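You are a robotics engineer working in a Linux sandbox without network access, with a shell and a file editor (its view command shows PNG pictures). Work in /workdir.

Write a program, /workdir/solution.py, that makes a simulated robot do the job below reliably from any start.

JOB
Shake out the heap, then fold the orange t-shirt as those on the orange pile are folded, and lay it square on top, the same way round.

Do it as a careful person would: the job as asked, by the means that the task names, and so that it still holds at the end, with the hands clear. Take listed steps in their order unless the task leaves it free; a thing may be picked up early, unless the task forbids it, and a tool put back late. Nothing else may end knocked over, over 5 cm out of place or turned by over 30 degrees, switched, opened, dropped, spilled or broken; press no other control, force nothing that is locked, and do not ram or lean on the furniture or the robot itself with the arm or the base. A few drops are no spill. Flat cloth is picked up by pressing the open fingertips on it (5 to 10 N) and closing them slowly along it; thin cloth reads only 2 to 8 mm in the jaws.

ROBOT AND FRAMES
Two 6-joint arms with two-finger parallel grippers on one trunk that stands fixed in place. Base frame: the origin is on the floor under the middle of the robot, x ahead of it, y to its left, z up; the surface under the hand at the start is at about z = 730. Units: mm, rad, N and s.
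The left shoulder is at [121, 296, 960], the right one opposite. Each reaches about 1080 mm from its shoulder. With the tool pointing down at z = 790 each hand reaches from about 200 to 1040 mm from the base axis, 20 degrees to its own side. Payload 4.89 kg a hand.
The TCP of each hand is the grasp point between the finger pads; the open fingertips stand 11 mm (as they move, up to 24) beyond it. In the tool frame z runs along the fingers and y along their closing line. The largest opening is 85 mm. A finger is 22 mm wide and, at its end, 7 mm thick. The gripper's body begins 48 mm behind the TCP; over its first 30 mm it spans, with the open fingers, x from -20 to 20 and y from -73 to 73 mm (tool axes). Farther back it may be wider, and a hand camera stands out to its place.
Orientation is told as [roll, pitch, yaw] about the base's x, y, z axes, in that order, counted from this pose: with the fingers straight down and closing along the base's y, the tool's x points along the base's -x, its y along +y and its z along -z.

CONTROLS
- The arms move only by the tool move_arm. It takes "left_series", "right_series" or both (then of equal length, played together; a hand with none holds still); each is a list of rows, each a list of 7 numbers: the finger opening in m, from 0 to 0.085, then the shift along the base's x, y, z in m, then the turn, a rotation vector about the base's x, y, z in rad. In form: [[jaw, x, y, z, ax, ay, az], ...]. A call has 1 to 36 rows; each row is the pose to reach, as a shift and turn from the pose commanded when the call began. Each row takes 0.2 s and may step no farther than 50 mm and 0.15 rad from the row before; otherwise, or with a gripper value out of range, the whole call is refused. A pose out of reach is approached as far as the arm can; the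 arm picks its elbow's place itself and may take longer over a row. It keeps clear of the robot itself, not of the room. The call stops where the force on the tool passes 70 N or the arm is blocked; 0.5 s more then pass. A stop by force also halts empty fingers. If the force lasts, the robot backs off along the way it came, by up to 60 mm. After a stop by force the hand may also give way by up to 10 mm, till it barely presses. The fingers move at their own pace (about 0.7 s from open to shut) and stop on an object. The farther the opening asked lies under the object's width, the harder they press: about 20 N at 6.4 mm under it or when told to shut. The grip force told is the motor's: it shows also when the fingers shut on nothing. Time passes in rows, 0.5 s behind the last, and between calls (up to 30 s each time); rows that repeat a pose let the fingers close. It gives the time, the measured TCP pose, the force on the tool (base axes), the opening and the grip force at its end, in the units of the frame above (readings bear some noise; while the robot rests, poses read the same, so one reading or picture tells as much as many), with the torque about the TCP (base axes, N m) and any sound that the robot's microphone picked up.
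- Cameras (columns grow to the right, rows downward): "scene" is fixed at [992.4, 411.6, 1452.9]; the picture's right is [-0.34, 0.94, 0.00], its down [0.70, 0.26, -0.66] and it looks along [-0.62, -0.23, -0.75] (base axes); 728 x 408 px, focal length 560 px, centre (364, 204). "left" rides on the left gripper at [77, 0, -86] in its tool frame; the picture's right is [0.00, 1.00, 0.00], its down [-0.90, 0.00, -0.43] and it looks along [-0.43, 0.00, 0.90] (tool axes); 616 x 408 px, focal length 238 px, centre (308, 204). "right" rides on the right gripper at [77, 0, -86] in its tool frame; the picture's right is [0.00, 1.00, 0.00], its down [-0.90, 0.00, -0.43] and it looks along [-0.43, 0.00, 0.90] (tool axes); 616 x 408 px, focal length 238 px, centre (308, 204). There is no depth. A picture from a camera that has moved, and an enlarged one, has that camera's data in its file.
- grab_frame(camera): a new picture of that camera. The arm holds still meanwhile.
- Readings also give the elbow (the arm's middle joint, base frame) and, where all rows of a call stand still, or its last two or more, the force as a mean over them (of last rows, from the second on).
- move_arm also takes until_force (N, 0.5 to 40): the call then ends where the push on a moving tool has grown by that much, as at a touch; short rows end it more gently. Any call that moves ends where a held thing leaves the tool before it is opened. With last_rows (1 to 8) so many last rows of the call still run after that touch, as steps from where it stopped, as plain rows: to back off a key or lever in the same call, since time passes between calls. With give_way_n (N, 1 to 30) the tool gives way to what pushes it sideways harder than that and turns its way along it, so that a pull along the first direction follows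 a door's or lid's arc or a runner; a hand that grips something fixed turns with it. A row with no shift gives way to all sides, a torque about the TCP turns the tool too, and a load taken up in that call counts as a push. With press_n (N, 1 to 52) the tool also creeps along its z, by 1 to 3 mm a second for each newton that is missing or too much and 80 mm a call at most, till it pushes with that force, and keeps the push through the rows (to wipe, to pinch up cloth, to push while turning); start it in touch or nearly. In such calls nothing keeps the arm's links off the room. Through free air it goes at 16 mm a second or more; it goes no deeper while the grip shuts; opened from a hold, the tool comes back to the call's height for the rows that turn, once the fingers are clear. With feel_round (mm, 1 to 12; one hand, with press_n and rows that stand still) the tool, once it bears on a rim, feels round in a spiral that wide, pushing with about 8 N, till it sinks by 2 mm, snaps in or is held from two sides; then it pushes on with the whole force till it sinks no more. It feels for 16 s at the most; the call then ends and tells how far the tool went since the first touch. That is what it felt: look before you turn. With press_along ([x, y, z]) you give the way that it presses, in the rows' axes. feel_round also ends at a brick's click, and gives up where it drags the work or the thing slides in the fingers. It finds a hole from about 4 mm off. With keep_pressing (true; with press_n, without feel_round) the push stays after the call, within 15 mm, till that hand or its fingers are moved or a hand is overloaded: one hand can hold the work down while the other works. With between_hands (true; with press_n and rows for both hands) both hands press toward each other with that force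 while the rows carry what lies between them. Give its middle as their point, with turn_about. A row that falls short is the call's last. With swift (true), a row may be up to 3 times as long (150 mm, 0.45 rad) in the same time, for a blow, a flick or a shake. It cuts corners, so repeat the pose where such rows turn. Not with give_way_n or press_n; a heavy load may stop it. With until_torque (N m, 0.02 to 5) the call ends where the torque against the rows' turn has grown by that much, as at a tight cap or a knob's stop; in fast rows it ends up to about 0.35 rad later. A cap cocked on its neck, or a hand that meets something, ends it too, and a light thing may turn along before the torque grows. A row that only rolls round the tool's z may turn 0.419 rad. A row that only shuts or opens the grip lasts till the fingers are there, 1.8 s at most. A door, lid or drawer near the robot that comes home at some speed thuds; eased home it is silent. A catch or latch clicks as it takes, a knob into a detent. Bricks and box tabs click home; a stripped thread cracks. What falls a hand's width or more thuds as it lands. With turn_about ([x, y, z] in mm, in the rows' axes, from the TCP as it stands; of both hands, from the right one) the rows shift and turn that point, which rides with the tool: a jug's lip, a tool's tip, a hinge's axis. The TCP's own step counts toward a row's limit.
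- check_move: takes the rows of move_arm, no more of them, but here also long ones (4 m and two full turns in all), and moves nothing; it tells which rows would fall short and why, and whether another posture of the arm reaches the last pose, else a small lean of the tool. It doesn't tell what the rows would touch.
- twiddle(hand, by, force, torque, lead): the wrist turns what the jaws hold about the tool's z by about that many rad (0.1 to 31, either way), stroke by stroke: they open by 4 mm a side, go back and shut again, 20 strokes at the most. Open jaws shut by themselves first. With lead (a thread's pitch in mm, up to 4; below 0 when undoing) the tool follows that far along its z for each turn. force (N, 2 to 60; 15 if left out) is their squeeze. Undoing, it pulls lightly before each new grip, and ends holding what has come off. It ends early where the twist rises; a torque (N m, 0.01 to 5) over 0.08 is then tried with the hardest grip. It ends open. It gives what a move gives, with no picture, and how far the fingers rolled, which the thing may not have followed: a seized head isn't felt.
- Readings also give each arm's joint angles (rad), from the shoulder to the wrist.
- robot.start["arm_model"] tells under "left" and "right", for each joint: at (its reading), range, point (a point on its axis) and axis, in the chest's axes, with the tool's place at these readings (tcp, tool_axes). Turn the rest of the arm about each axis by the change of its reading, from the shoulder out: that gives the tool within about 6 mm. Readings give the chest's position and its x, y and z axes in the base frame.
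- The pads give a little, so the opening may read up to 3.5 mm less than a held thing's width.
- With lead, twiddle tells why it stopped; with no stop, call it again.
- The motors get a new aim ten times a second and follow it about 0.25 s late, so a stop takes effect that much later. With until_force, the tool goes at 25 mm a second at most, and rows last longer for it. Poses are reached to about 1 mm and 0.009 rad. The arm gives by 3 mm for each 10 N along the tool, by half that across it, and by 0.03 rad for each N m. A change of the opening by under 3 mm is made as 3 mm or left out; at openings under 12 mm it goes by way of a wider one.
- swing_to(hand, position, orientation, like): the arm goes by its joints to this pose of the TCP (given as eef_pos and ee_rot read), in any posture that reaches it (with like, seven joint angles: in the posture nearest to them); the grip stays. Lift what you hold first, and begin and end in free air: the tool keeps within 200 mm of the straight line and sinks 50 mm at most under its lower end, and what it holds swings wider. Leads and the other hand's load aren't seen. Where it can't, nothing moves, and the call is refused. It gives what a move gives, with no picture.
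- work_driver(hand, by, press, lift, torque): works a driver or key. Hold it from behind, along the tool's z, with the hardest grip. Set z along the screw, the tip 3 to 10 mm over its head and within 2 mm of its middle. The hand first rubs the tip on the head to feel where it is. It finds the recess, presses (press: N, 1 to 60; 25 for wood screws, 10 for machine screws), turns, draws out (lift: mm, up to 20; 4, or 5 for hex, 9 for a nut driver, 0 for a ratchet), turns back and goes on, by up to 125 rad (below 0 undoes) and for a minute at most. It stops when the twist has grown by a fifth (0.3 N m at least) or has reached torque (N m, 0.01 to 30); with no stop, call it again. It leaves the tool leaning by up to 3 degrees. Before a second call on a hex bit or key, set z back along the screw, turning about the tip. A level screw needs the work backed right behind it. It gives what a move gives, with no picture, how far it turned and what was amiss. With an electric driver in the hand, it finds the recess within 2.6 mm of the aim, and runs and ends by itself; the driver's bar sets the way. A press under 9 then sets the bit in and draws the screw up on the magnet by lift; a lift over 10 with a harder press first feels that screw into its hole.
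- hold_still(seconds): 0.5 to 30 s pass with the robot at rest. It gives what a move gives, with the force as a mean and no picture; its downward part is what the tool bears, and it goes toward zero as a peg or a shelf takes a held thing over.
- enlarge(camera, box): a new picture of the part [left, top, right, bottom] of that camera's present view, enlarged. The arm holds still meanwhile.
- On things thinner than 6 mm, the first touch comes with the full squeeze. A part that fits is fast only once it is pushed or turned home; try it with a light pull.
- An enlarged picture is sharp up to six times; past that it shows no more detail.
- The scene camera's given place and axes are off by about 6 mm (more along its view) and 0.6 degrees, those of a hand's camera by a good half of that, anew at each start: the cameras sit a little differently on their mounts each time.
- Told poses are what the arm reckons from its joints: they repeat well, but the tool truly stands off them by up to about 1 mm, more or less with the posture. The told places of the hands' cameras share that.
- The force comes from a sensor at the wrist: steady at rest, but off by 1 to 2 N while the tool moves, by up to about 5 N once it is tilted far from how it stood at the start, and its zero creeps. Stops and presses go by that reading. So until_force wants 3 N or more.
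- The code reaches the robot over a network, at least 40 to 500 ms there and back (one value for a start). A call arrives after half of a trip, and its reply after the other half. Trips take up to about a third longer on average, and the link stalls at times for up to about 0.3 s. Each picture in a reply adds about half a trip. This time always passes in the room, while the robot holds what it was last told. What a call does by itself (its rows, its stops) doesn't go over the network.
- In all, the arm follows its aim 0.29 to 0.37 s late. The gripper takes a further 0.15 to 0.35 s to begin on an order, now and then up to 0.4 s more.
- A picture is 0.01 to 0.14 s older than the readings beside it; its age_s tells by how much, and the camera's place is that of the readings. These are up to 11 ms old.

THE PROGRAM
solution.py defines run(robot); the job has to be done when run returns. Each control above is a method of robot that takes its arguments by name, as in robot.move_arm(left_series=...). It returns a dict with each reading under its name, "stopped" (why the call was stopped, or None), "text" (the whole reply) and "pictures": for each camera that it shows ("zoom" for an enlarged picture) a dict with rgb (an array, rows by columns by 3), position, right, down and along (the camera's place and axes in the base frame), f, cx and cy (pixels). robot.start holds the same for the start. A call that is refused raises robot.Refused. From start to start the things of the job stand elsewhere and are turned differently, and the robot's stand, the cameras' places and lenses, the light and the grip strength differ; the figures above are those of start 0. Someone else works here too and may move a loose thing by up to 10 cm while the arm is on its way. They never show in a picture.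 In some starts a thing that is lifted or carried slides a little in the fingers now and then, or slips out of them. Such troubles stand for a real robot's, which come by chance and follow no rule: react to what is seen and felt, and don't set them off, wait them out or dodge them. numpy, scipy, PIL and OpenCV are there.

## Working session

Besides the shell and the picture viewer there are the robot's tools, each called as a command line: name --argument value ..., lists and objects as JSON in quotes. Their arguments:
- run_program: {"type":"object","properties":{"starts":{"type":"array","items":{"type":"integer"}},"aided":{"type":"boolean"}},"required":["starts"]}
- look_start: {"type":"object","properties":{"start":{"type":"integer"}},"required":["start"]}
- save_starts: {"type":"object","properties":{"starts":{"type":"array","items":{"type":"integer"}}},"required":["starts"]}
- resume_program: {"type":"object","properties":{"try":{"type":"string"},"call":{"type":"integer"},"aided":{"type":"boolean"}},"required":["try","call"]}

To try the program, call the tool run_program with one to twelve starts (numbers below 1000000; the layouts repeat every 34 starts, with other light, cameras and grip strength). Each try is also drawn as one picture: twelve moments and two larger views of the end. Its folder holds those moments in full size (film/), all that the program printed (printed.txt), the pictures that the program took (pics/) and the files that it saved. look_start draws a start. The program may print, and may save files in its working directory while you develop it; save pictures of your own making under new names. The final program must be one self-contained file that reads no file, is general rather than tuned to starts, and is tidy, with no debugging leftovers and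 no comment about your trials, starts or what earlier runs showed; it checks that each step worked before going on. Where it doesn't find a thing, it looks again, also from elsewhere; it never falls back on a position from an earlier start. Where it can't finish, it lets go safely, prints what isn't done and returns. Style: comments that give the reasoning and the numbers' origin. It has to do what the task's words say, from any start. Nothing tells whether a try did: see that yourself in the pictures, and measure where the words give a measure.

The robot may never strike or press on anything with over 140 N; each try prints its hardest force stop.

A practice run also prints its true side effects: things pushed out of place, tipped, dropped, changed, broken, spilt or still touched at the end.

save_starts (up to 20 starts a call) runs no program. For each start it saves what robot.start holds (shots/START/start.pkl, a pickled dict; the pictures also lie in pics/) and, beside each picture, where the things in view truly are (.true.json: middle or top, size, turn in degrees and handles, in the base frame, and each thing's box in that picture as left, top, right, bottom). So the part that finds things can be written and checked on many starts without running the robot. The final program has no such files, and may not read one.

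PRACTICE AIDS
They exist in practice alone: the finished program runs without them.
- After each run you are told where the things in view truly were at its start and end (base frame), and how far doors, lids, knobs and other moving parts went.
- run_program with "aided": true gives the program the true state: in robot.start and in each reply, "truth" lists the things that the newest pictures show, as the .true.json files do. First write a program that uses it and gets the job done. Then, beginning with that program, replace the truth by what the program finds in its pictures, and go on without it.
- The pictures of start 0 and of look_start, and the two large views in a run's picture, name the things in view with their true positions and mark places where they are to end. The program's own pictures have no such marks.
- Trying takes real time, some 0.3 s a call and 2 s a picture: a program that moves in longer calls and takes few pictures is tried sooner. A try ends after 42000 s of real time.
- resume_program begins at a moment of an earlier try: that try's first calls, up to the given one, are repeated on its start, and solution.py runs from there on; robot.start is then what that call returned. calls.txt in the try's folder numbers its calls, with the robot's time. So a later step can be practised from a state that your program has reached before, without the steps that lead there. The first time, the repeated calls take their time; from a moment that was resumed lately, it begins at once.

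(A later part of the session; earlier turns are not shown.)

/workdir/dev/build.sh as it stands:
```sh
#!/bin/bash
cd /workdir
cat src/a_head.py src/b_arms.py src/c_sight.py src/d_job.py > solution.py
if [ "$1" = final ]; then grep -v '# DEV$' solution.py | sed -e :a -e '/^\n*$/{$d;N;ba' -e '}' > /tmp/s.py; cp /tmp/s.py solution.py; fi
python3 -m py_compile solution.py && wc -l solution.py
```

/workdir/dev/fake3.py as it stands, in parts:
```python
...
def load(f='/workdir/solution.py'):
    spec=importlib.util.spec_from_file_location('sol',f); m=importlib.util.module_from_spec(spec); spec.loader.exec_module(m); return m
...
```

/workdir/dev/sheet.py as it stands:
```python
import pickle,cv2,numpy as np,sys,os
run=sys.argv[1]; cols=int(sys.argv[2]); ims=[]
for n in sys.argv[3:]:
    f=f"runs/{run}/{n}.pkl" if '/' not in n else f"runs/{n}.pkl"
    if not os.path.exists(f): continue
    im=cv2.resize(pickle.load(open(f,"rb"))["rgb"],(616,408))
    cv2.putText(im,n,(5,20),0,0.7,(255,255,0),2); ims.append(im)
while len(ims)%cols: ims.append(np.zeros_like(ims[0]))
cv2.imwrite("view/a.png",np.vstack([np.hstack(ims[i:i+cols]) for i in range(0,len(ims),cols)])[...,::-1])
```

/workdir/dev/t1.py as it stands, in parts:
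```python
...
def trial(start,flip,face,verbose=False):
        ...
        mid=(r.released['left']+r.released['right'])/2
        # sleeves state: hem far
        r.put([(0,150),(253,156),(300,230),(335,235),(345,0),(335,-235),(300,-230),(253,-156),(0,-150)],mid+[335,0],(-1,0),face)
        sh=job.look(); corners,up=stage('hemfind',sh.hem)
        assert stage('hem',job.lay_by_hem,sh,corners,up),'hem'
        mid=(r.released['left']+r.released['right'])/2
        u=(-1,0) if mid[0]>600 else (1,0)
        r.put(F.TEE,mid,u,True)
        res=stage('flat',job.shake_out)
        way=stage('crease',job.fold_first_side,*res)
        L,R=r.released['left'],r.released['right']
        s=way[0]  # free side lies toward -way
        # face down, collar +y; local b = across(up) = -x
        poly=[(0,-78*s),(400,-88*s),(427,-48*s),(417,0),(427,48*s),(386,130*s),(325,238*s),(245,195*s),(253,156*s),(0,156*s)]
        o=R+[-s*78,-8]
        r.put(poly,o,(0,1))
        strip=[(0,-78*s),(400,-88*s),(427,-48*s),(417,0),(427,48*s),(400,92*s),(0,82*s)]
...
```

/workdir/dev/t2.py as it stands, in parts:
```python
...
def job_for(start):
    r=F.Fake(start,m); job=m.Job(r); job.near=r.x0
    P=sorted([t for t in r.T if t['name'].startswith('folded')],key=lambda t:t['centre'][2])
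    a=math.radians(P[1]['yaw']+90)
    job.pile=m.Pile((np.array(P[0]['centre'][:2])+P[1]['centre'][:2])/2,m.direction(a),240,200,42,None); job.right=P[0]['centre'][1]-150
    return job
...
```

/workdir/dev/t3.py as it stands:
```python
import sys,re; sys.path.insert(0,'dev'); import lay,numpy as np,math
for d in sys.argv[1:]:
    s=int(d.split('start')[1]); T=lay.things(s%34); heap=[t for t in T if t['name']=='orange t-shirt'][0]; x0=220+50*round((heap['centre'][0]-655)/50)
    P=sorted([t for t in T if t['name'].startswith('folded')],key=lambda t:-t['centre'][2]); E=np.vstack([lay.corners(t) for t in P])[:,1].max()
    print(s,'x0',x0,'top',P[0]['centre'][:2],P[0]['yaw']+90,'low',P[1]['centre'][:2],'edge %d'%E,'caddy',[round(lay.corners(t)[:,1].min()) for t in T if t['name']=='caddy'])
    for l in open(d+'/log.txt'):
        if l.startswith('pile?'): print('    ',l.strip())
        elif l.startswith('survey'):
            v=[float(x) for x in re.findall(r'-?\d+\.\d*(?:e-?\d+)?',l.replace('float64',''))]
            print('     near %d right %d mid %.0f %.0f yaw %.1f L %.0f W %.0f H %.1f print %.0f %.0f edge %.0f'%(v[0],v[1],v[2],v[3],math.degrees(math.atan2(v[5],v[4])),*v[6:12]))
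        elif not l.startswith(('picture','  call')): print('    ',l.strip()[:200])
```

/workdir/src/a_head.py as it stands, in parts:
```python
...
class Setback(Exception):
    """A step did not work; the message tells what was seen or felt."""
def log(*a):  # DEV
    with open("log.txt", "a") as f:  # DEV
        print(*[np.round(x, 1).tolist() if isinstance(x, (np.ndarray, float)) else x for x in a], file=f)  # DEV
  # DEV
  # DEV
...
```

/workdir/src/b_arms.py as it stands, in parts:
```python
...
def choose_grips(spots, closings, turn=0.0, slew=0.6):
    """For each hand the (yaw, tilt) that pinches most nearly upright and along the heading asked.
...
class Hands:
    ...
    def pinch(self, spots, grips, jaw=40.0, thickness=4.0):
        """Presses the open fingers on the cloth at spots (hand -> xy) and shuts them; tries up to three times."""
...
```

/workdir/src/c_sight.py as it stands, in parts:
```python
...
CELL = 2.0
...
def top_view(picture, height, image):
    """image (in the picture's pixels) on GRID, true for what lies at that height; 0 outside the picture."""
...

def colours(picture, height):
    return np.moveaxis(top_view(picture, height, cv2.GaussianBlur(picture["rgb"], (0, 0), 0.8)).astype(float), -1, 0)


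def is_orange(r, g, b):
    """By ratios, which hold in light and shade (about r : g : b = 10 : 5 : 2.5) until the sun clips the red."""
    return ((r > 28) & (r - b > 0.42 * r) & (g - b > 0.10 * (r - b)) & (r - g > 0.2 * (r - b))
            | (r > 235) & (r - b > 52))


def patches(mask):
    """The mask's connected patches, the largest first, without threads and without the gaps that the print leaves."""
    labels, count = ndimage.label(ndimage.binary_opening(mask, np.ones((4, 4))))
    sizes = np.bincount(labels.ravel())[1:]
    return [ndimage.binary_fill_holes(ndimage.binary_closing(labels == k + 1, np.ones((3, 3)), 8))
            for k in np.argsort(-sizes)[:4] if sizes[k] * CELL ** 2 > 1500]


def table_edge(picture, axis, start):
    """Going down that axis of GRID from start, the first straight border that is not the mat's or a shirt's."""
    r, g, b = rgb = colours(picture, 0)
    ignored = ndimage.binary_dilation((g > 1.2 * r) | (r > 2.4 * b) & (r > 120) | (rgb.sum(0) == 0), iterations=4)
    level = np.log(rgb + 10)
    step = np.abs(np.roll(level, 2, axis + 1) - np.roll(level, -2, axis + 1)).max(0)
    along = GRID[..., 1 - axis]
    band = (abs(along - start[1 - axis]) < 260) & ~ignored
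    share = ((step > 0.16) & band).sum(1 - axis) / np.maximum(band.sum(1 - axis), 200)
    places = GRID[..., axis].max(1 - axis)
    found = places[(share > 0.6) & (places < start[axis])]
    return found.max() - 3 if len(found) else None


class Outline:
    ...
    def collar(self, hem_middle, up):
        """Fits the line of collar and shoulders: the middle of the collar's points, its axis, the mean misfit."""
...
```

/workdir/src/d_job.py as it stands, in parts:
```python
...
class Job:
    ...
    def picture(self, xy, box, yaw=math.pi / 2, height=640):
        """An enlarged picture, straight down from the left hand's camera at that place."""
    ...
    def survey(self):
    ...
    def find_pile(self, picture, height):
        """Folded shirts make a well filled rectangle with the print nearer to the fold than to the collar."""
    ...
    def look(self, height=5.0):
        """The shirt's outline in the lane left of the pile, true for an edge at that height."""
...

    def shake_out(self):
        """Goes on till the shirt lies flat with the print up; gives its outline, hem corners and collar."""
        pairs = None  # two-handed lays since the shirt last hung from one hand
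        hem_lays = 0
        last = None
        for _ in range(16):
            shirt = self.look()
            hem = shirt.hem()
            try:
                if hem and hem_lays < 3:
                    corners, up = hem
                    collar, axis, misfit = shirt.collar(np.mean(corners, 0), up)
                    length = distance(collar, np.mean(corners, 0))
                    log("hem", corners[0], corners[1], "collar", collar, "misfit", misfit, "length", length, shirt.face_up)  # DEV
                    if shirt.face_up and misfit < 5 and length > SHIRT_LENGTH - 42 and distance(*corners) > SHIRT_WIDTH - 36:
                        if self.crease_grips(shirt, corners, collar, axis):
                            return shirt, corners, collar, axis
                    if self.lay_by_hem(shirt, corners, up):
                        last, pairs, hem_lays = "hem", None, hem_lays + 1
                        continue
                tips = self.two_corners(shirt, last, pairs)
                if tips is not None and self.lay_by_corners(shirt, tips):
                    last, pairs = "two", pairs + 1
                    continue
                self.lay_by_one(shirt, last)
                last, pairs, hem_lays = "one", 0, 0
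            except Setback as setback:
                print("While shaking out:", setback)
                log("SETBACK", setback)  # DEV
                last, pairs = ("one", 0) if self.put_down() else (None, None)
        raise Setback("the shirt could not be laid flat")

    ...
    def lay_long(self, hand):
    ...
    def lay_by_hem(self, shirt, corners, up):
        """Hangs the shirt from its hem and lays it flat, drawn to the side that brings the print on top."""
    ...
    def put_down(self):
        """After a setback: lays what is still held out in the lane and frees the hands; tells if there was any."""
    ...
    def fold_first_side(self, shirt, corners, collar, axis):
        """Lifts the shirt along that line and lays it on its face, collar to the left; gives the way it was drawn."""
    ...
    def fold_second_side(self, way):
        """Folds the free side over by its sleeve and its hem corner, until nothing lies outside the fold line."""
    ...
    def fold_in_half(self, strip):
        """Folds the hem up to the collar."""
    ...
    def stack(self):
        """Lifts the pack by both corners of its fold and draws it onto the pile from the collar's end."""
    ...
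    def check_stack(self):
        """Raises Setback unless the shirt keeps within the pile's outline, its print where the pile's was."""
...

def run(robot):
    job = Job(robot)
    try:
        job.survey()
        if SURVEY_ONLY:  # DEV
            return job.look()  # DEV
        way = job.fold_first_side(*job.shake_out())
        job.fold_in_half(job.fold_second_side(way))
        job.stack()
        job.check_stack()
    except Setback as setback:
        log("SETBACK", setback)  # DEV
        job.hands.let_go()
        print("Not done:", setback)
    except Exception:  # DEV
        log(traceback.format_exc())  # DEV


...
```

run_program --starts '[47,38,67,59,62,100,101,102,103,104,105,113]'

```text
start 47: the program ran to its end; ended at 20 s after 13 calls; force stops 0; side effects: none; picture: runs/015_start47/film.png
truly, at the start (base frame, mm): orange t-shirt middle [651.0, 394.0, 763.0], its own corners (two of the hem, then the upper outer ends) [[647.0, 350.0, 731.0], [641.0, 405.0, 732.0], [646.0, 510.0, 731.0], [715.0, 367.0, 733.0]], the middle of its top edge [649.0, 427.0, 782.0], 18% lying open; round brush middle [514.0, 725.0, 781.0], turned -88.0 degrees; rod oil bottle middle [512.0, 775.0, 786.0], turned -88.0 degrees; sheet cleaner bottle middle [510.0, 829.0, 789.0], turned -88.0 degrees; folded orange t-shirt middle [581.0, 57.0, 761.0], turned -100.0 degrees; caddy middle [511.0, 803.0, 746.0], turned -88.0 degrees; folded orange t-shirt middle [591.0, 54.0, 740.0], turned -102.0 degrees; glue stick middle [508.0, 881.0, 778.0], turned -88.0 degrees
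truly, at the end (base frame, mm): orange t-shirt middle [651.0, 394.0, 763.0], its own corners (two of the hem, then the upper outer ends) [[647.0, 350.0, 731.0], [641.0, 405.0, 732.0], [646.0, 510.0, 731.0], [715.0, 367.0, 733.0]], the middle of its top edge [649.0, 427.0, 782.0], 18% lying open

start 38: the program ran to its end; ended at 20 s after 13 calls; force stops 0; side effects: none; picture: runs/015_start38/film.png
truly, at the start (base frame, mm): orange t-shirt middle [652.0, 394.0, 763.0], its own corners (two of the hem, then the upper outer ends) [[647.0, 350.0, 731.0], [641.0, 405.0, 732.0], [646.0, 510.0, 731.0], [715.0, 367.0, 733.0]], the middle of its top edge [649.0, 427.0, 782.0], 18% lying open; folded orange t-shirt middle [593.0, 55.0, 761.0], turned -68.0 degrees; folded orange t-shirt middle [600.0, 63.0, 740.0], turned -70.0 degrees; round brush middle [443.0, 663.0, 781.0], turned -95.0 degrees; rod oil bottle middle [447.0, 712.0, 786.0], turned -95.0 degrees; sheet cleaner bottle middle [452.0, 766.0, 789.0], turned -95.0 degrees; caddy middle [450.0, 740.0, 746.0], turned -95.0 degrees; glue stick middle [457.0, 818.0, 778.0], turned -95.0 degrees
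truly, at the end (base frame, mm): orange t-shirt middle [652.0, 394.0, 763.0], its own corners (two of the hem, then the upper outer ends) [[647.0, 350.0, 731.0], [641.0, 405.0, 732.0], [646.0, 510.0, 731.0], [715.0, 367.0, 733.0]], the middle of its top edge [649.0, 427.0, 782.0], 18% lying open

start 67: the program ran to its end; ended at 23 s after 13 calls; force stops 0; side effects: none; picture: runs/015_start67/film.png
truly, at the start (base frame, mm): orange t-shirt middle [652.0, 344.0, 763.0], its own corners (two of the hem, then the upper outer ends) [[647.0, 300.0, 731.0], [641.0, 355.0, 732.0], [646.0, 460.0, 731.0], [715.0, 317.0, 733.0]], the middle of its top edge [649.0, 377.0, 782.0], 18% lying open; round brush middle [487.0, 631.0, 781.0], turned -59.0 degrees; rod oil bottle middle [461.0, 674.0, 786.0], turned -59.0 degrees; sheet cleaner bottle middle [433.0, 720.0, 789.0], turned -59.0 degrees; caddy middle [447.0, 698.0, 746.0], turned -59.0 degrees; glue stick middle [407.0, 765.0, 778.0], turned -59.0 degrees; folded orange t-shirt middle [600.0, 19.0, 761.0], turned -91.0 degrees; folded orange t-shirt middle [610.0, 20.0, 740.0], turned -94.0 degrees
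truly, at the end (base frame, mm): orange t-shirt middle [652.0, 344.0, 763.0], its own corners (two of the hem, then the upper outer ends) [[647.0, 300.0, 731.0], [641.0, 355.0, 732.0], [646.0, 460.0, 731.0], [715.0, 317.0, 733.0]], the middle of its top edge [649.0, 377.0, 782.0], 18% lying open

start 59: the program ran to its end; ended at 23 s after 13 calls; force stops 0; side effects: none; picture: runs/015_start59/film.png
truly, at the start (base frame, mm): orange t-shirt middle [750.0, 302.0, 764.0], its own corners (two of the hem, then the upper outer ends) [[820.0, 310.0, 732.0], [763.0, 299.0, 731.0], [716.0, 399.0, 731.0], [802.0, 226.0, 731.0]], the middle of its top edge [660.0, 325.0, 732.0], 20% lying open; folded orange t-shirt middle [662.0, -84.0, 761.0], turned -105.0 degrees; folded orange t-shirt middle [671.0, -84.0, 740.0], turned -107.0 degrees; round brush middle [576.0, 699.0, 781.0], turned -58.0 degrees
truly, at the end (base frame, mm): orange t-shirt middle [750.0, 302.0, 764.0], its own corners (two of the hem, then the upper outer ends) [[820.0, 310.0, 732.0], [763.0, 299.0, 731.0], [716.0, 399.0, 731.0], [802.0, 226.0, 731.0]], the middle of its top edge [660.0, 325.0, 732.0], 20% lying open

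start 62: the program ran to its end; ended at 22 s after 16 calls; force stops 0; side effects: none; picture: runs/015_start62/film.png
truly, at the start (base frame, mm): orange t-shirt middle [658.0, 376.0, 763.0], its own corners (two of the hem, then the upper outer ends) [[663.0, 420.0, 731.0], [669.0, 365.0, 732.0], [664.0, 260.0, 731.0], [595.0, 403.0, 733.0]], the middle of its top edge [661.0, 343.0, 782.0], 18% lying open; folded orange t-shirt middle [594.0, 69.0, 761.0], turned -66.0 degrees; folded orange t-shirt middle [601.0, 76.0, 740.0], turned -68.0 degrees; round brush middle [452.0, 769.0, 781.0], turned -100.0 degrees; rod oil bottle middle [461.0, 819.0, 786.0], turned -100.0 degrees; sheet cleaner bottle middle [470.0, 872.0, 789.0], turned -100.0 degrees; caddy middle [466.0, 846.0, 746.0], turned -100.0 degrees
truly, at the end (base frame, mm): orange t-shirt middle [658.0, 376.0, 763.0], its own corners (two of the hem, then the upper outer ends) [[663.0, 420.0, 731.0], [669.0, 365.0, 732.0], [664.0, 260.0, 731.0], [595.0, 403.0, 733.0]], the middle of its top edge [661.0, 343.0, 782.0], 18% lying open
Not done: the pile of folded shirts was not found

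start 100: the program ran to its end; ended at 22 s after 13 calls; force stops 0; side effects: none; picture: runs/015_start100/film.png
truly, at the start (base frame, mm): orange t-shirt middle [651.0, 294.0, 763.0], its own corners (two of the hem, then the upper outer ends) [[647.0, 250.0, 731.0], [641.0, 305.0, 732.0], [646.0, 410.0, 731.0], [715.0, 267.0, 733.0]], the middle of its top edge [649.0, 327.0, 782.0], 18% lying open; round brush middle [518.0, 688.0, 781.0], turned -96.0 degrees; folded orange t-shirt middle [571.0, -89.0, 761.0], turned -106.0 degrees; rod oil bottle middle [524.0, 738.0, 786.0], turned -96.0 degrees; folded orange t-shirt middle [580.0, -88.0, 740.0], turned -108.0 degrees; sheet cleaner bottle middle [530.0, 792.0, 789.0], turned -96.0 degrees; caddy middle [527.0, 766.0, 746.0], turned -96.0 degrees
truly, at the end (base frame, mm): orange t-shirt middle [651.0, 294.0, 763.0], its own corners (two of the hem, then the upper outer ends) [[647.0, 250.0, 731.0], [641.0, 305.0, 732.0], [646.0, 410.0, 731.0], [715.0, 267.0, 733.0]], the middle of its top edge [649.0, 327.0, 782.0], 18% lying open; folded orange t-shirt middle [571.0, -89.0, 761.0], turned -106.0 degrees; folded orange t-shirt middle [580.0, -88.0, 740.0], turned -108.0 degrees

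start 101: the program ran to its end; ended at 20 s after 13 calls; force stops 0; side effects: none; picture: runs/015_start101/film.png
truly, at the start (base frame, mm): orange t-shirt middle [651.0, 344.0, 763.0], its own corners (two of the hem, then the upper outer ends) [[647.0, 300.0, 731.0], [641.0, 355.0, 732.0], [646.0, 460.0, 731.0], [715.0, 317.0, 733.0]], the middle of its top edge [649.0, 377.0, 782.0], 18% lying open; round brush middle [486.0, 631.0, 781.0], turned -59.0 degrees; rod oil bottle middle [461.0, 674.0, 786.0], turned -59.0 degrees; sheet cleaner bottle middle [433.0, 720.0, 789.0], turned -59.0 degrees; caddy middle [446.0, 698.0, 746.0], turned -59.0 degrees; folded orange t-shirt middle [600.0, 19.0, 761.0], turned -91.0 degrees; glue stick middle [406.0, 765.0, 778.0], turned -59.0 degrees; folded orange t-shirt middle [610.0, 21.0, 740.0], turned -94.0 degrees
truly, at the end (base frame, mm): orange t-shirt middle [651.0, 344.0, 763.0], its own corners (two of the hem, then the upper outer ends) [[647.0, 300.0, 731.0], [641.0, 355.0, 732.0], [646.0, 460.0, 731.0], [715.0, 317.0, 733.0]], the middle of its top edge [649.0, 377.0, 782.0], 18% lying open

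start 102: the program ran to its end; ended at 21 s after 13 calls; force stops 0; side effects: none; picture: runs/015_start102/film.png
truly, at the start (base frame, mm): orange t-shirt middle [652.0, 344.0, 763.0], its own corners (two of the hem, then the upper outer ends) [[647.0, 300.0, 731.0], [641.0, 355.0, 732.0], [646.0, 460.0, 731.0], [715.0, 317.0, 733.0]], the middle of its top edge [649.0, 377.0, 782.0], 18% lying open; folded orange t-shirt middle [588.0, -11.0, 761.0], turned -98.0 degrees; folded orange t-shirt middle [598.0, -15.0, 740.0], turned -100.0 degrees; round brush middle [409.0, 679.0, 781.0], turned -91.0 degrees; rod oil bottle middle [409.0, 729.0, 786.0], turned -91.0 degrees; sheet cleaner bottle middle [410.0, 783.0, 789.0], turned -91.0 degrees; caddy middle [410.0, 757.0, 746.0], turned -91.0 degrees
truly, at the end (base frame, mm): orange t-shirt middle [652.0, 344.0, 763.0], its own corners (two of the hem, then the upper outer ends) [[647.0, 300.0, 731.0], [641.0, 355.0, 732.0], [646.0, 460.0, 731.0], [715.0, 317.0, 733.0]], the middle of its top edge [649.0, 377.0, 782.0], 18% lying open

start 103: the program ran to its end; ended at 21 s after 13 calls; force stops 0; side effects: none; picture: runs/015_start103/film.png
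truly, at the start (base frame, mm): orange t-shirt middle [650.0, 402.0, 764.0], its own corners (two of the hem, then the upper outer ends) [[720.0, 410.0, 732.0], [663.0, 399.0, 731.0], [616.0, 499.0, 731.0], [702.0, 326.0, 731.0]], the middle of its top edge [560.0, 425.0, 732.0], 20% lying open; folded orange t-shirt middle [606.0, 75.0, 761.0], turned -85.0 degrees; folded orange t-shirt middle [618.0, 83.0, 740.0], turned -87.0 degrees; round brush middle [392.0, 777.0, 781.0], turned -115.0 degrees; rod oil bottle middle [413.0, 822.0, 786.0], turned -115.0 degrees; sheet cleaner bottle middle [436.0, 871.0, 789.0], turned -115.0 degrees; caddy middle [425.0, 847.0, 746.0], turned -115.0 degrees
truly, at the end (base frame, mm): orange t-shirt middle [650.0, 402.0, 764.0], its own corners (two of the hem, then the upper outer ends) [[720.0, 410.0, 732.0], [663.0, 399.0, 731.0], [616.0, 499.0, 731.0], [702.0, 326.0, 731.0]], the middle of its top edge [560.0, 425.0, 732.0], 20% lying open

start 104: the program ran to its end; ended at 25 s after 13 calls; force stops 0; side effects: none; picture: runs/015_start104/film.png
truly, at the start (base frame, mm): orange t-shirt middle [650.0, 402.0, 764.0], its own corners (two of the hem, then the upper outer ends) [[720.0, 410.0, 732.0], [663.0, 399.0, 731.0], [616.0, 499.0, 731.0], [702.0, 326.0, 731.0]], the middle of its top edge [560.0, 425.0, 732.0], 20% lying open; folded orange t-shirt middle [586.0, 78.0, 761.0], turned -85.0 degrees; folded orange t-shirt middle [598.0, 86.0, 740.0], turned -88.0 degrees; round brush middle [475.0, 715.0, 781.0], turned -79.0 degrees; rod oil bottle middle [466.0, 764.0, 786.0], turned -79.0 degrees; sheet cleaner bottle middle [456.0, 817.0, 789.0], turned -79.0 degrees
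truly, at the end (base frame, mm): orange t-shirt middle [650.0, 402.0, 764.0], its own corners (two of the hem, then the upper outer ends) [[720.0, 410.0, 732.0], [663.0, 399.0, 731.0], [616.0, 499.0, 731.0], [702.0, 326.0, 731.0]], the middle of its top edge [560.0, 425.0, 732.0], 20% lying open

start 105: the program ran to its end; ended at 20 s after 13 calls; force stops 0; side effects: none; picture: runs/015_start105/film.png
truly, at the start (base frame, mm): orange t-shirt middle [660.0, 418.0, 764.0], its own corners (two of the hem, then the upper outer ends) [[590.0, 411.0, 732.0], [647.0, 421.0, 731.0], [694.0, 321.0, 731.0], [608.0, 494.0, 731.0]], the middle of its top edge [750.0, 395.0, 732.0], 20% lying open; folded orange t-shirt middle [589.0, 0.0, 761.0], turned -89.0 degrees; folded orange t-shirt middle [599.0, 4.0, 740.0], turned -92.0 degrees; round brush middle [467.0, 786.0, 781.0], turned -102.0 degrees
truly, at the end (base frame, mm): orange t-shirt middle [660.0, 418.0, 764.0], its own corners (two of the hem, then the upper outer ends) [[590.0, 411.0, 732.0], [647.0, 421.0, 731.0], [694.0, 321.0, 731.0], [608.0, 494.0, 731.0]], the middle of its top edge [750.0, 395.0, 732.0], 20% lying open

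start 113: the program ran to its end; ended at 19 s after 13 calls; force stops 0; side effects: none; picture: runs/015_start113/film.png
truly, at the start (base frame, mm): orange t-shirt middle [752.0, 394.0, 763.0], its own corners (two of the hem, then the upper outer ends) [[747.0, 350.0, 731.0], [741.0, 405.0, 732.0], [746.0, 510.0, 731.0], [815.0, 367.0, 733.0]], the middle of its top edge [749.0, 427.0, 782.0], 18% lying open; folded orange t-shirt middle [682.0, 11.0, 761.0], turned -68.0 degrees; folded orange t-shirt middle [690.0, 19.0, 740.0], turned -70.0 degrees; round brush middle [591.0, 745.0, 781.0], turned -102.0 degrees
truly, at the end (base frame, mm): orange t-shirt middle [752.0, 394.0, 763.0], its own corners (two of the hem, then the upper outer ends) [[747.0, 350.0, 731.0], [741.0, 405.0, 732.0], [746.0, 510.0, 731.0], [815.0, 367.0, 733.0]], the middle of its top edge [749.0, 427.0, 782.0], 18% lying open
```

```bash
cd /workdir; python3 dev/t3.py runs/015_*
```

```text
100 x0 220 top [571.0, -89.0] -16.0 low [580.0, -88.0] edge 37 caddy [664]
     camera error [2.5, 3.2] 80.7
     pile? [566.1, -78.1] [1.0, -0.3] 225.3 194.5 90.0 [518.1, -70.6] 6448
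     pile? [568.0, -87.5] [1.0, -0.3] 223.8 182.4 90.7 [519.0, -72.5] 6844
     near 217 right -255 mid 568 -88 yaw -16.1 L 224 W 182 H 40.9 print 519 -73 edge 31
     look: area 26744.0 print 16 wall 551.2
101 x0 220 top [600.0, 19.0] -1.0 low [610.0, 21.0] edge 123 caddy [599]
     camera error [3.6, 1.3] 86.3
     pile? [597.2, 24.7] [1.0, -0.0] 225.4 190.8 91.4 [546.3, 22.2] 6072
     pile? [597.3, 20.2] [1.0, -0.0] 221.0 181.9 92.2 [547.0, 22.6] 5236
     near 217 right -209 mid 597 20 yaw -1.6 L 221 W 182 H 39.8 print 547 23 edge 114
     look: area 26916.0 print 0 wall 610.0
102 x0 220 top [588.0, -11.0] -8.0 low [598.0, -15.0] edge 98 caddy [657]
     camera error [0.9, 7.1] 78.4
     pile? [589.5, -4.8] [1.0, -0.1] 223.5 191.0 91.1 [538.5, -4.0] 3928
     pile? [587.7, -12.9] [1.0, -0.1] 220.9 182.0 91.5 [536.3, -6.1] 4380
     near 219 right -207 mid 588 -13 yaw -7.4 L 221 W 182 H 39.9 print 536 -6 edge 92
     look: area 26680.0 print 28 wall 611.5
103 x0 220 top [606.0, 75.0] 6.0 low [618.0, 83.0] edge 183 caddy [745]
     camera error [-0.3, -4.6] 68.8
     pile? [601.6, 75.5] [1.0, 0.1] 227.2 191.7 91.7 [549.5, 66.8] 4280
     pile? [602.7, 74.1] [1.0, 0.1] 223.9 184.3 91.3 [551.9, 71.1] 5156
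     near 211 right -165 mid 603 74 yaw 5.7 L 224 W 184 H 41.9 print 552 71 edge 177
     look: area 28356.0 print 72 wall 696.9
104 x0 220 top [586.0, 78.0] 5.0 low [598.0, 86.0] edge 184 caddy []
     camera error [6.5, 0.7] 81.1
     pile? [581.6, 83.2] [1.0, 0.1] 222.1 188.1 91.5 [531.4, 76.2] 4404
     pile? [581.3, 77.7] [1.0, 0.1] 220.5 180.8 91.1 [529.9, 75.1] 4648
     near 219 right -159 mid 581 78 yaw 4.6 L 220 W 181 H 40.6 print 530 75 edge 177
     look: area 28476.0 print 84 wall 696.0
105 x0 220 top [589.0, 0.0] 1.0 low [599.0, 4.0] edge 102 caddy [759]
     camera error [1.4, -3.0] 78.4
     pile? [583.0, 10.0] [1.0, -0.0] 228.0 190.0 91.2 [535.5, 4.8] 5260
     pile? [585.0, 3.0] [1.0, -0.0] 220.0 180.0 91.8 [536.7, 2.6] 5600
     near 219 right -155 mid 585 3 yaw -0.0 L 220 W 180 H 39.9 print 537 3 edge 93
     look: area 28668.0 print 16 wall 613.0
113 x0 320 top [682.0, 11.0] 22.0 low [690.0, 19.0] edge 146 caddy [719]
     camera error [-8.4, -1.3] 82.5
     pile? [680.3, 17.0] [0.9, 0.4] 221.6 189.7 82.5 [650.5, 9.2] 3584
     pile? [684.0, 11.5] [0.9, 0.4] 220.0 180.8 82.3 [651.7, 7.6] 3656
     near 317 right -159 mid 684 11 yaw 22.6 L 220 W 181 H 40.6 print 652 8 edge 137
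     look: area 24440.0 print 4 wall 657.2
38 x0 220 top [593.0, 55.0] 22.0 low [600.0, 63.0] edge 190 caddy [638]
     camera error [1.2, 8.6] 80.5
     pile? [590.0, 62.4] [0.9, 0.4] 225.4 185.5 89.6 [542.0, 41.9] 5624
     pile? [588.8, 55.1] [0.9, 0.4] 221.1 181.0 90.6 [540.4, 36.6] 6796
     near 217 right -155 mid 589 55 yaw 21.8 L 221 W 181 H 41.1 print 540 37 edge 180
     look: area 26408.0 print 0 wall 644.0
47 x0 220 top [581.0, 57.0] -10.0 low [591.0, 54.0] edge 170 caddy [702]
     camera error [-11.6, -1.7] 76.1
     pile? [578.6, 62.2] [1.0, -0.2] 222.1 187.8 91.4 [529.0, 67.2] 6892
     pile? [580.6, 57.3] [1.0, -0.2] 219.8 179.9 91.3 [530.8, 66.6] 6844
     near 217 right -159 mid 581 57 yaw -10.2 L 220 W 180 H 39.8 print 531 67 edge 165
     look: area 26208.0 print 8 wall 670.0
59 x0 320 top [662.0, -84.0] -15.0 low [671.0, -84.0] edge 39 caddy [666]
     camera error [5.3, -0.2] 79.4
     pile? [654.2, -77.5] [1.0, -0.3] 231.6 194.7 89.2 [609.5, -70.8] 6764
     pile? [657.0, -84.3] [1.0, -0.3] 222.3 182.6 91.2 [608.5, -71.2] 6684
     near 319 right -261 mid 657 -84 yaw -15.6 L 222 W 183 H 39.1 print 608 -71 edge 34
     look: area 28960.0 print 76 wall 553.6
62 x0 220 top [594.0, 69.0] 24.0 low [601.0, 76.0] edge 206 caddy [743]
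     camera error [1.8, 2.7] 80.6
     pile? [594.4, 73.2] [0.9, 0.4] 229.4 189.3 90.5 [549.7, 67.1] 1412
     pile? [594.2, 68.4] [0.9, 0.4] 227.1 185.2 90.2 [545.7, 41.3] 1672
     SETBACK the pile of folded shirts was not found
67 x0 220 top [600.0, 19.0] -1.0 low [610.0, 21.0] edge 123 caddy [599]
     camera error [4.4, 0.4] 91.4
     pile? [598.1, 25.0] [1.0, -0.0] 223.2 189.0 91.6 [544.6, 23.4] 5960
     pile? [598.1, 21.1] [1.0, -0.0] 219.6 180.0 91.9 [546.0, 22.9] 5788
     near 219 right -209 mid 598 21 yaw -1.5 L 220 W 180 H 41.0 print 546 23 edge 114
     look: area 26436.0 print 4 wall 608.0
```

```bash
cd /workdir; python3 dev/sheet.py x 3 015_start62/p03 015_start62/p04 015_start62/p05 015_start113/p04 015_start102/p04 015_start104/p04; python3 - <<'EOF'
import pickle,numpy as np,cv2,glob,sys
sys.path.insert(0,'dev'); import fake3 as F
m=F.load()
from scipy import ndimage
for d in sorted(glob.glob('runs/015_*')):
    p=pickle.load(open(d+'/p04.pkl','rb')); im=cv2.GaussianBlur(p['rgb'],(0,0),.8).astype(float)[150:260,230:420].reshape(-1,3)
    k=im[:,2]>np.percentile(im[:,2],88); c=im[:,2]<np.percentile(im[:,2],40)
    full=p['rgb'].astype(float)
    print(d[5:],'print',im[k].mean(0).round(),'cloth',im[c].mean(0).round(),'table',full[150:260,520:600].reshape(-1,3).mean(0).round())
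EOF
```

```text
015_start100 print [254. 245. 242.] cloth [252. 170. 107.] table [187. 176. 164.]
015_start101 print [249. 253. 247.] cloth [230. 119.  53.] table [101. 101. 102.]
015_start102 print [255. 254. 243.] cloth [236. 114.  49.] table [123. 117. 115.]
015_start103 print [239. 231. 216.] cloth [204.  99.  41.] table [110. 107. 104.]
015_start104 print [248. 239. 227.] cloth [214. 107.  47.] table [108. 107. 107.]
015_start105 print [255. 255. 255.] cloth [254. 143.  70.] table [172. 160. 150.]
015_start113 print [245. 243. 241.] cloth [204. 107.  51.] table [105. 110. 117.]
015_start38 print [232. 233. 235.] cloth [230. 134.  73.] table [130. 128. 129.]
015_start47 print [252. 252. 249.] cloth [251. 160.  96.] table [166. 167. 170.]
015_start59 print [255. 255. 255.] cloth [251. 164.  94.] table [182. 172. 164.]
015_start62 print [252. 227. 196.] cloth [205.  93.  35.] table [103.  95.  87.]
015_start67 print [252. 255. 255.] cloth [229. 124.  61.] table [127. 132. 140.]
```

View /workdir/view/a.png

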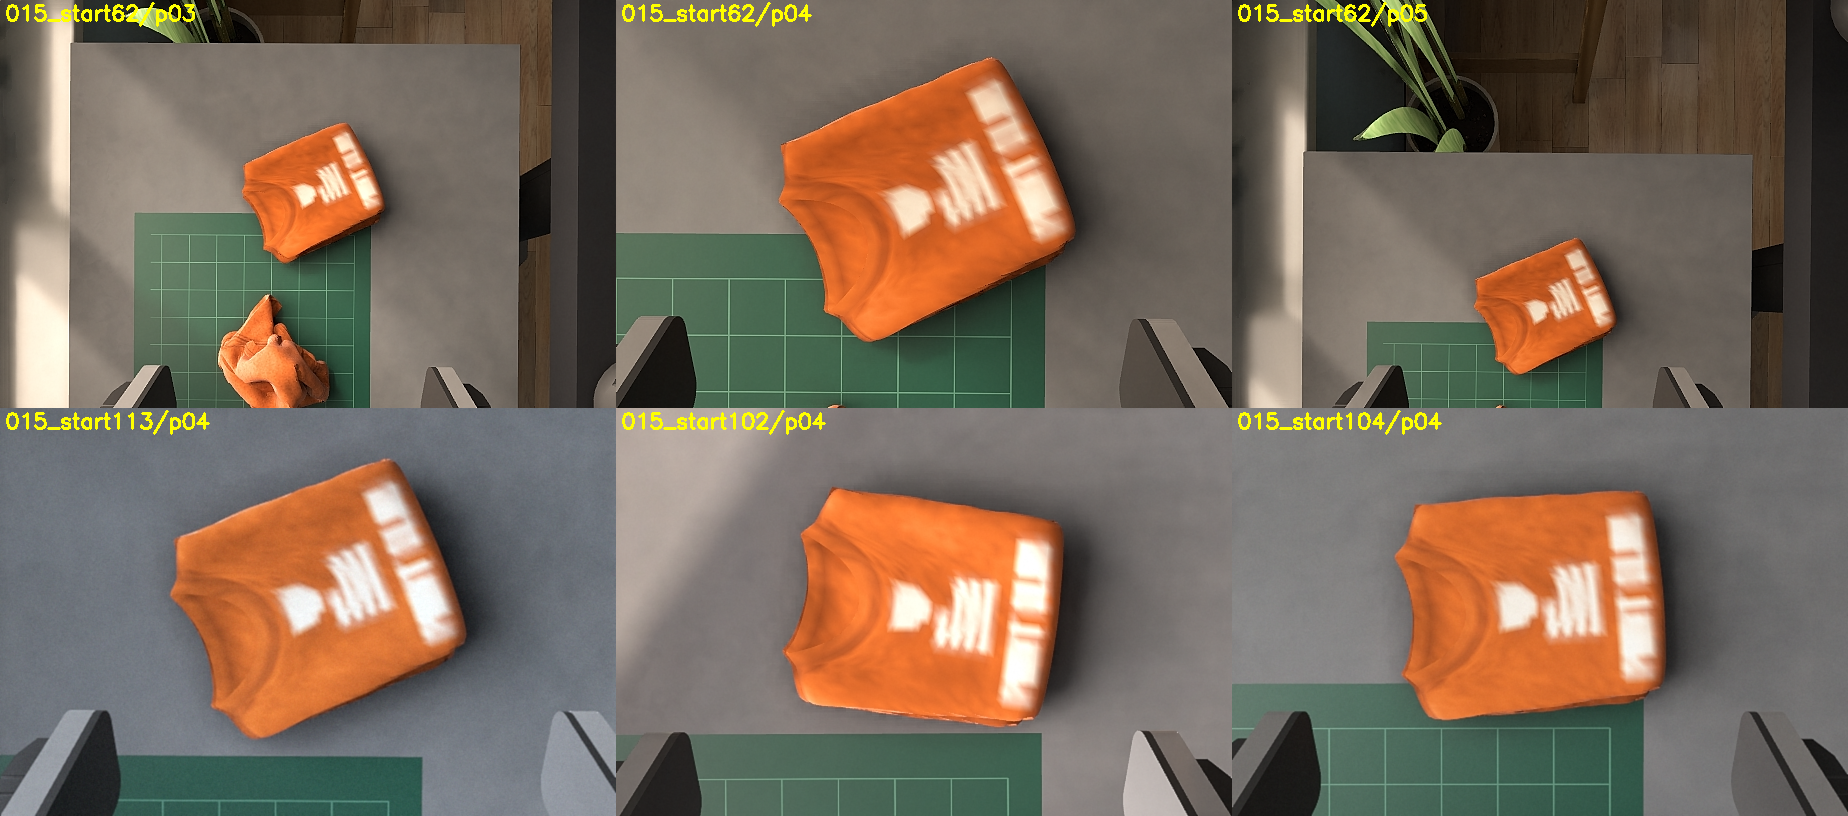

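```bash
cd /workdir; python3 - <<'EOF'
p='src/c_sight.py'; s=open(p).read()
a=s.index("def colours("); b=s.index("def is_orange")
s=s[:a]+'''def colours(picture, height):
    """The top view's red, green and blue, with the colour cast taken out by the grey of the table."""
    rgb = np.moveaxis(top_view(picture, height, cv2.GaussianBlur(picture["rgb"], (0, 0), 0.8)).astype(float), -1, 0)
    grey = (rgb.min(0) > 0.7 * rgb.max(0)) & (rgb.max(0) > 60) & (rgb.max(0) < 240)
    cast = np.median(rgb[:, grey] / rgb[1, grey], axis=1) if grey.any() else np.ones(3)
    return np.where(rgb < 250, rgb / cast[:, None, None], rgb)


'''+s[b:]
a=s.index("def patches("); b=s.index("def table_edge")
s=s[:a]+'''def patches(mask):
    """The mask's connected patches, the largest first, without threads and without the gaps that the print leaves."""
    filled = ndimage.binary_fill_holes(ndimage.binary_closing(mask, iterations=3))
    labels, _ = ndimage.label(ndimage.binary_opening(filled, np.ones((4, 4))))
    sizes = np.bincount(labels.ravel())[1:]
    return [labels == k + 1 for k in np.argsort(-sizes)[:4] if sizes[k] * CELL ** 2 > 1500]


'''+s[b:]
open(p,'w').write(s)
EOF
bash dev/build.sh; cat > dev/t4.py <<'EOF'
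import sys; sys.path.insert(0,'dev')
import t2,glob,pickle,numpy as np
m=t2.m; m.log=lambda *a: print('  ',*[np.round(x,1) if not isinstance(x,str) else x for x in a[1:]],end='')
for d in sorted(glob.glob('runs/014_*')+glob.glob('runs/015_*')):
    s=int(d.split('start')[1]); job=t2.job_for(s%34); k=3 if '015' in d else 1
    p=pickle.load(open(d+'/p%02d.pkl'%k,'rb')); print(d[5:],job.near,m.table_edge(p,0,(600,160)),int(job.right),m.table_edge(p,1,(600,260)),end='')
    job.find_pile(p,40); job.find_pile(pickle.load(open(d+'/p%02d.pkl'%(k+1),'rb')),40); print()
EOF
python3 dev/t4.py | sed 's/\[[ 0-9.-]*\] *\[[ 0-9.-]*\]//g'; python3 dev/t2.py runs/009_start0/lay[1456]z.pkl runs/009_start9/lay[25]z.pkl runs/009_start3/lay[12]z.pkl runs/009_start10/lay[25]z.pkl runs/009_start25/lay[23]z.pkl
```

```text
966 solution.py
014_start38 220 219.0 -87 -145.0    224.6 185.4 90.7 [541.3  49.2] 6440    223.7 182.0 90.6 [541.5  46.7] 7220
014_start40 270 263.0 -206 -259.0    223.6 193.5 91.0 [580.9 -40.8] 5948    220.7 185.1 91.7 [583.  -40.6] 5304
014_start45 320 323.0 -131 -155.0    225.1 191.2 90.4 [635.4  -2.9] 5388    224.0 184.5 90.6 [635.7  -3.2] 5388
014_start46 270 273.0 -147 -245.0    226.3 187.2 90.1 [591.9 -11.2] 6708    222.9 182.1 90.5 [592.3 -14.2] 6996
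014_start47 220 205.0 -96 -161.0    223.4 188.4 91.1 [517.2  64.9] 6632    219.2 184.6 91.4 [518.6  65.5] 6880
014_start51 220 211.0 -81 -163.0    230.5 190.7 90.4 [536.1  40.8] 4916    227.0 186.9 90.6 [539.4  42.1] 5140
014_start52 220 217.0 -73 -157.0    224.0 187.0 91.1 [542.   69.8] 5896    219.7 183.0 92.0 [543.   69.3] 5816
014_start53 220 223.0 -89 -157.0    223.8 189.4 91.2 [546.5  81.2] 6744    222.9 185.1 91.0 [546.   81.1] 6688
014_start59 320 323.0 -234 -259.0    229.3 193.0 89.9 [614.1 -70.1] 6672    224.7 184.6 90.7 [613.7 -71.9] 6456
014_start62 220 219.0 -74 -207.0    228.0 188.5 90.5 [546.2  51.3] 5268    226.6 184.6 90.3 [546.7  51.6] 5592
014_start66 220 219.0 -238 -257.0    221.9 193.8 90.9 [520.5 -71.2] 5152    218.1 183.6 91.8 [521.6 -72.6] 5264
014_start67 220 223.0 -129 -209.0    223.9 190.4 91.7 [551.4  23.4] 4848    221.5 184.7 91.9 [551.   24.2] 5280
015_start100 220 217.0 -238 -255.0    222.3 192.2 90.7 [518.4 -70.4] 7152    222.1 181.7 90.7 [519.  -72.5] 7304
015_start101 220 217.0 -129 -209.0    224.6 191.4 91.2 [546.2  22. ] 6156    221.0 181.9 92.1 [547.   22.6] 5236
015_start102 220 219.0 -165 -207.0    223.3 190.8 90.8 [538.4  -2.7] 5252    220.1 181.9 91.4 [535.7  -5.5] 4712
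015_start103 220 211.0 -67 -165.0    226.9 191.5 91.4 [549.7  67.7] 5400    223.8 184.0 91.1 [550.2  70.5] 5956
015_start104 220 219.0 -64 -159.0    222.0 188.0 91.5 [531.2  76.1] 4520    220.0 180.7 91.2 [530.7  75.2] 5016
015_start105 220 219.0 -146 -155.0    224.9 189.0 91.3 [534.    4.4] 5956    218.0 180.0 91.8 [536.3   2.7] 5964
015_start113 320 317.0 -131 -159.0    226.2 190.8 90.6 [632.   -7.1] 3936    224.0 181.8 90.3 [633.   -7.8] 4360
015_start38 220 217.0 -87 -155.0    224.2 185.8 90.5 [540.5  39.1] 5876    221.1 180.6 90.7 [540.3  36.7] 6896
015_start47 220 217.0 -96 -159.0    222.4 188.2 91.3 [529.   67.4] 6672    220.0 180.6 91.0 [530.5  66.8] 6720
015_start59 320 319.0 -234 -261.0    229.2 192.8 89.5 [609.7 -70.9] 7112    222.1 181.1 91.3 [608.5 -71.1] 6932
015_start62 220 217.0 -74 -209.0    227.4 187.9 90.5 [546.2  50.6] 4352    223.4 182.0 90.5 [546.4  48.3] 5236
015_start67 220 219.0 -129 -209.0    224.0 190.3 91.2 [547.1  22.8] 4884    219.7 181.5 91.7 [546.5  23.1] 5056
009_start0/lay1z.pkl area 66540 print 2052 ends 469 moved False wall 513
009_start0/lay4z.pkl area 47588 print 44 ends 485 moved False wall 520
009_start0/lay5z.pkl area 141052 print 0 ends 518 moved False wall 517 | hem w 316 len 412 misfit 2.2
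009_start0/lay6z.pkl area 142228 print 6692 ends 520 moved False wall 513 | hem w 286 len 425 misfit 1.4
009_start9/lay2z.pkl area 107372 print 2848 ends 513 moved False wall 520 | hem w 317 len 333 misfit 10.3
009_start9/lay5z.pkl area 80752 print 24 ends 490 moved False wall 520
009_start3/lay1z.pkl area 52524 print 3132 ends 460 moved False wall 520
009_start3/lay2z.pkl area 108500 print 4480 ends 511 moved False wall 520 | hem w 312 len 326 misfit 6.4
009_start10/lay2z.pkl area 72844 print 4764 ends 472 moved False wall 506
009_start10/lay5z.pkl area 94472 print 212 ends 448 moved False wall 502 | hem w 297 len 300 misfit 5.9
009_start25/lay2z.pkl area 102380 print 4396 ends 479 moved False wall 520
009_start25/lay3z.pkl area 89348 print 5756 ends 525 moved False wall 520
```

```bash
cd /workdir; python3 - <<'EOF'
p='src/d_job.py'; s=open(p).read()
a=s.index("def run(robot)")
s=s[:a].rstrip('\n')+'''
        if max(overhang) > 24 or np.linalg.norm(shift) > 26:
            raise Setback("the shirt does not lie square on the pile")

    def start_over(self):
        """Brings the shirt of a spoilt fold back to the lane, from the hands or from the pile."""
        laid_out = self.put_down()
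        if self.over_pile and not laid_out:
            spots = {"left": self.pile.middle - 50 * self.pile.axis}
            try:
                self.hands.pinch(spots, choose_grips(spots, {"left": 0.0}), 40, self.pile.height + 20)
                self.lay_long("left")
                laid_out = True
            except Setback:
                laid_out = self.put_down()
        self.over_pile = False
        return "one" if laid_out else "spoilt"

    def do(self, rounds):
        self.survey()
        last = None
        for rounds_left in reversed(range(rounds)):
            try:
                way = self.fold_first_side(*self.shake_out(last))
                self.fold_in_half(self.fold_second_side(way))
                self.stack()
                return self.check_stack()
            except Setback as setback:
                log("ROUND", setback)  # DEV
                if not rounds_left or "square on the pile" in str(setback):  # DEV
                    raise  # DEV
                if not rounds_left:
                    raise
                print("Starting over:", setback)
                last = self.start_over()


def run(robot):
    job = Job(robot)
    try:
        job.do(rounds=2)
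    except (Setback, robot.Refused) as setback:
        log("SETBACK", traceback.format_exc())  # DEV
        job.put_down()
        print("Not done: the shirt is not folded neatly on the pile, because", setback)
    except Exception:  # DEV
        log(traceback.format_exc())  # DEV
'''
s=s.replace('''    def shake_out(self):
        """Goes on till the shirt lies flat with the print up; gives its outline, hem corners and collar."""
        pairs = None  # two-handed lays since the shirt last hung from one hand
        hem_lays = 0
        last = None
        for _ in range(16):
            shirt = self.look()
            hem = shirt.hem()
''','''    def shake_out(self, last):
        """Goes on till the shirt lies flat with the print up; gives its outline, hem corners and collar.

        last tells how it was laid last: by "one" hand, by "two" corners, by the "hem", or None in any other way.
        """
        pairs = hem_lays = 0  # such lays since it last hung from one hand
        for _ in range(12):
            shirt = self.look()
            hem = last in ("two", "hem") and shirt.hem()
''')
s=s.replace('last, pairs, hem_lays = "hem", None, hem_lays + 1','last, hem_lays = "hem", hem_lays + 1')
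s=s.replace('''                last, pairs = ("one", 0) if self.put_down() else (None, None)
''','''                last, pairs = "one" if self.put_down() else None, 0
''')
s=s.replace('return "one" if laid_out else "spoilt"','return "one" if laid_out else None')
s=s.replace("if hem and hem_lays < 3:","if hem:").replace("if self.lay_by_hem(shirt, corners, up):","if hem_lays < 3 and self.lay_by_hem(shirt, corners, up):")
open(p,'w').write(s)
EOF
sed -i "s/stage('flat',job.shake_out)/stage('flat',job.shake_out,'hem')/" dev/t1.py; bash dev/build.sh; python3 dev/t1.py q 4 25 | cut -c1-330; sed -n '/def shake_out/,/def two_corners/p' src/d_job.py
```

```text
992 solution.py
4 face True survey 14s cpu1.0 l0.4| look 2s cpu0.4 l0.4| one 13s cpu0.1 l0.3| two 18s cpu0.1 l0.5| hemfind 0s cpu0.0 l0.0| hem 14s cpu0.2 l0.5| flat 2s cpu0.4 l0.5| crease 14s cpu0.3 l0.6| side 15s cpu0.8 l0.5| half 10s cpu0.2 l0.6| stack 21s cpu0.7 l0.6| rel [-94. -35.] T 128
4 face False survey 14s cpu1.0 l0.4| look 2s cpu0.4 l0.4| one 13s cpu0.1 l0.3| two 18s cpu0.1 l0.5| hemfind 0s cpu0.0 l0.0| hem 15s cpu0.3 l1.1| flat 2s cpu0.3 l0.4| crease 14s cpu0.2 l0.9| side 15s cpu0.6 l0.5| half 11s cpu0.1 l0.6| stack 21s cpu0.6 l0.6| rel [-94. -35.] T 130
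25 face True survey 14s cpu0.8 l0.4| look 2s cpu0.4 l0.4| one 12s cpu0.1 l0.2| two 18s cpu0.1 l0.4| hemfind 0s cpu0.0 l0.0| hem 14s cpu0.1 l0.5| flat 2s cpu0.3 l0.4| crease 14s cpu0.1 l0.5| side 14s cpu0.6 l0.5| half 10s cpu0.1 l0.5| stack 21s cpu0.5 l0.5| rel [-96.  26.] T 125
25 face False survey 14s cpu0.8 l0.4| look 2s cpu0.4 l0.4| one 12s cpu0.1 l0.2| two 18s cpu0.1 l0.4| hemfind 0s cpu0.0 l0.0| hem 15s cpu0.2 l0.9| flat 2s cpu0.3 l0.5| crease 14s cpu0.1 l0.5| side 16s cpu0.6 l0.5| half 10s cpu0.1 l0.4| stack 21s cpu0.6 l0.4| rel [-96.  26.] T 128
    def shake_out(self, last):
        """Goes on till the shirt lies flat with the print up; gives its outline, hem corners and collar.

        last tells how it was laid last: by "one" hand, by "two" corners, by the "hem", or None in any other way.
        """
        pairs = hem_lays = 0  # such lays since it last hung from one hand
        for _ in range(12):
            shirt = self.look()
            hem = last in ("two", "hem") and shirt.hem()
            try:
                if hem:
                    corners, up = hem
                    collar, axis, misfit = shirt.collar(np.mean(corners, 0), up)
                    length = distance(collar, np.mean(corners, 0))
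                    log("hem", corners[0], corners[1], "collar", collar, "misfit", misfit, "length", length, shirt.face_up)  # DEV
                    if shirt.face_up and misfit < 5 and length > SHIRT_LENGTH - 42 and distance(*corners) > SHIRT_WIDTH - 36:
                        if self.crease_grips(shirt, corners, collar, axis):
                            return shirt, corners, collar, axis
                    if hem_lays < 3 and self.lay_by_hem(shirt, corners, up):
                        last, hem_lays = "hem", hem_lays + 1
                        continue
                tips = self.two_corners(shirt, last, pairs)
                if tips is not None and self.lay_by_corners(shirt, tips):
                    last, pairs = "two", pairs + 1
                    continue
                self.lay_by_one(shirt, last)
                last, pairs, hem_lays = "one", 0, 0
            except Setback as setback:
                print("While shaking out:", setback)
                log("SETBACK", setback)  # DEV
                last, pairs = "one" if self.put_down() else None, 0
        raise Setback("the shirt could not be laid flat")

    @staticmethod
    def two_corners(shirt, last, pairs):
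```

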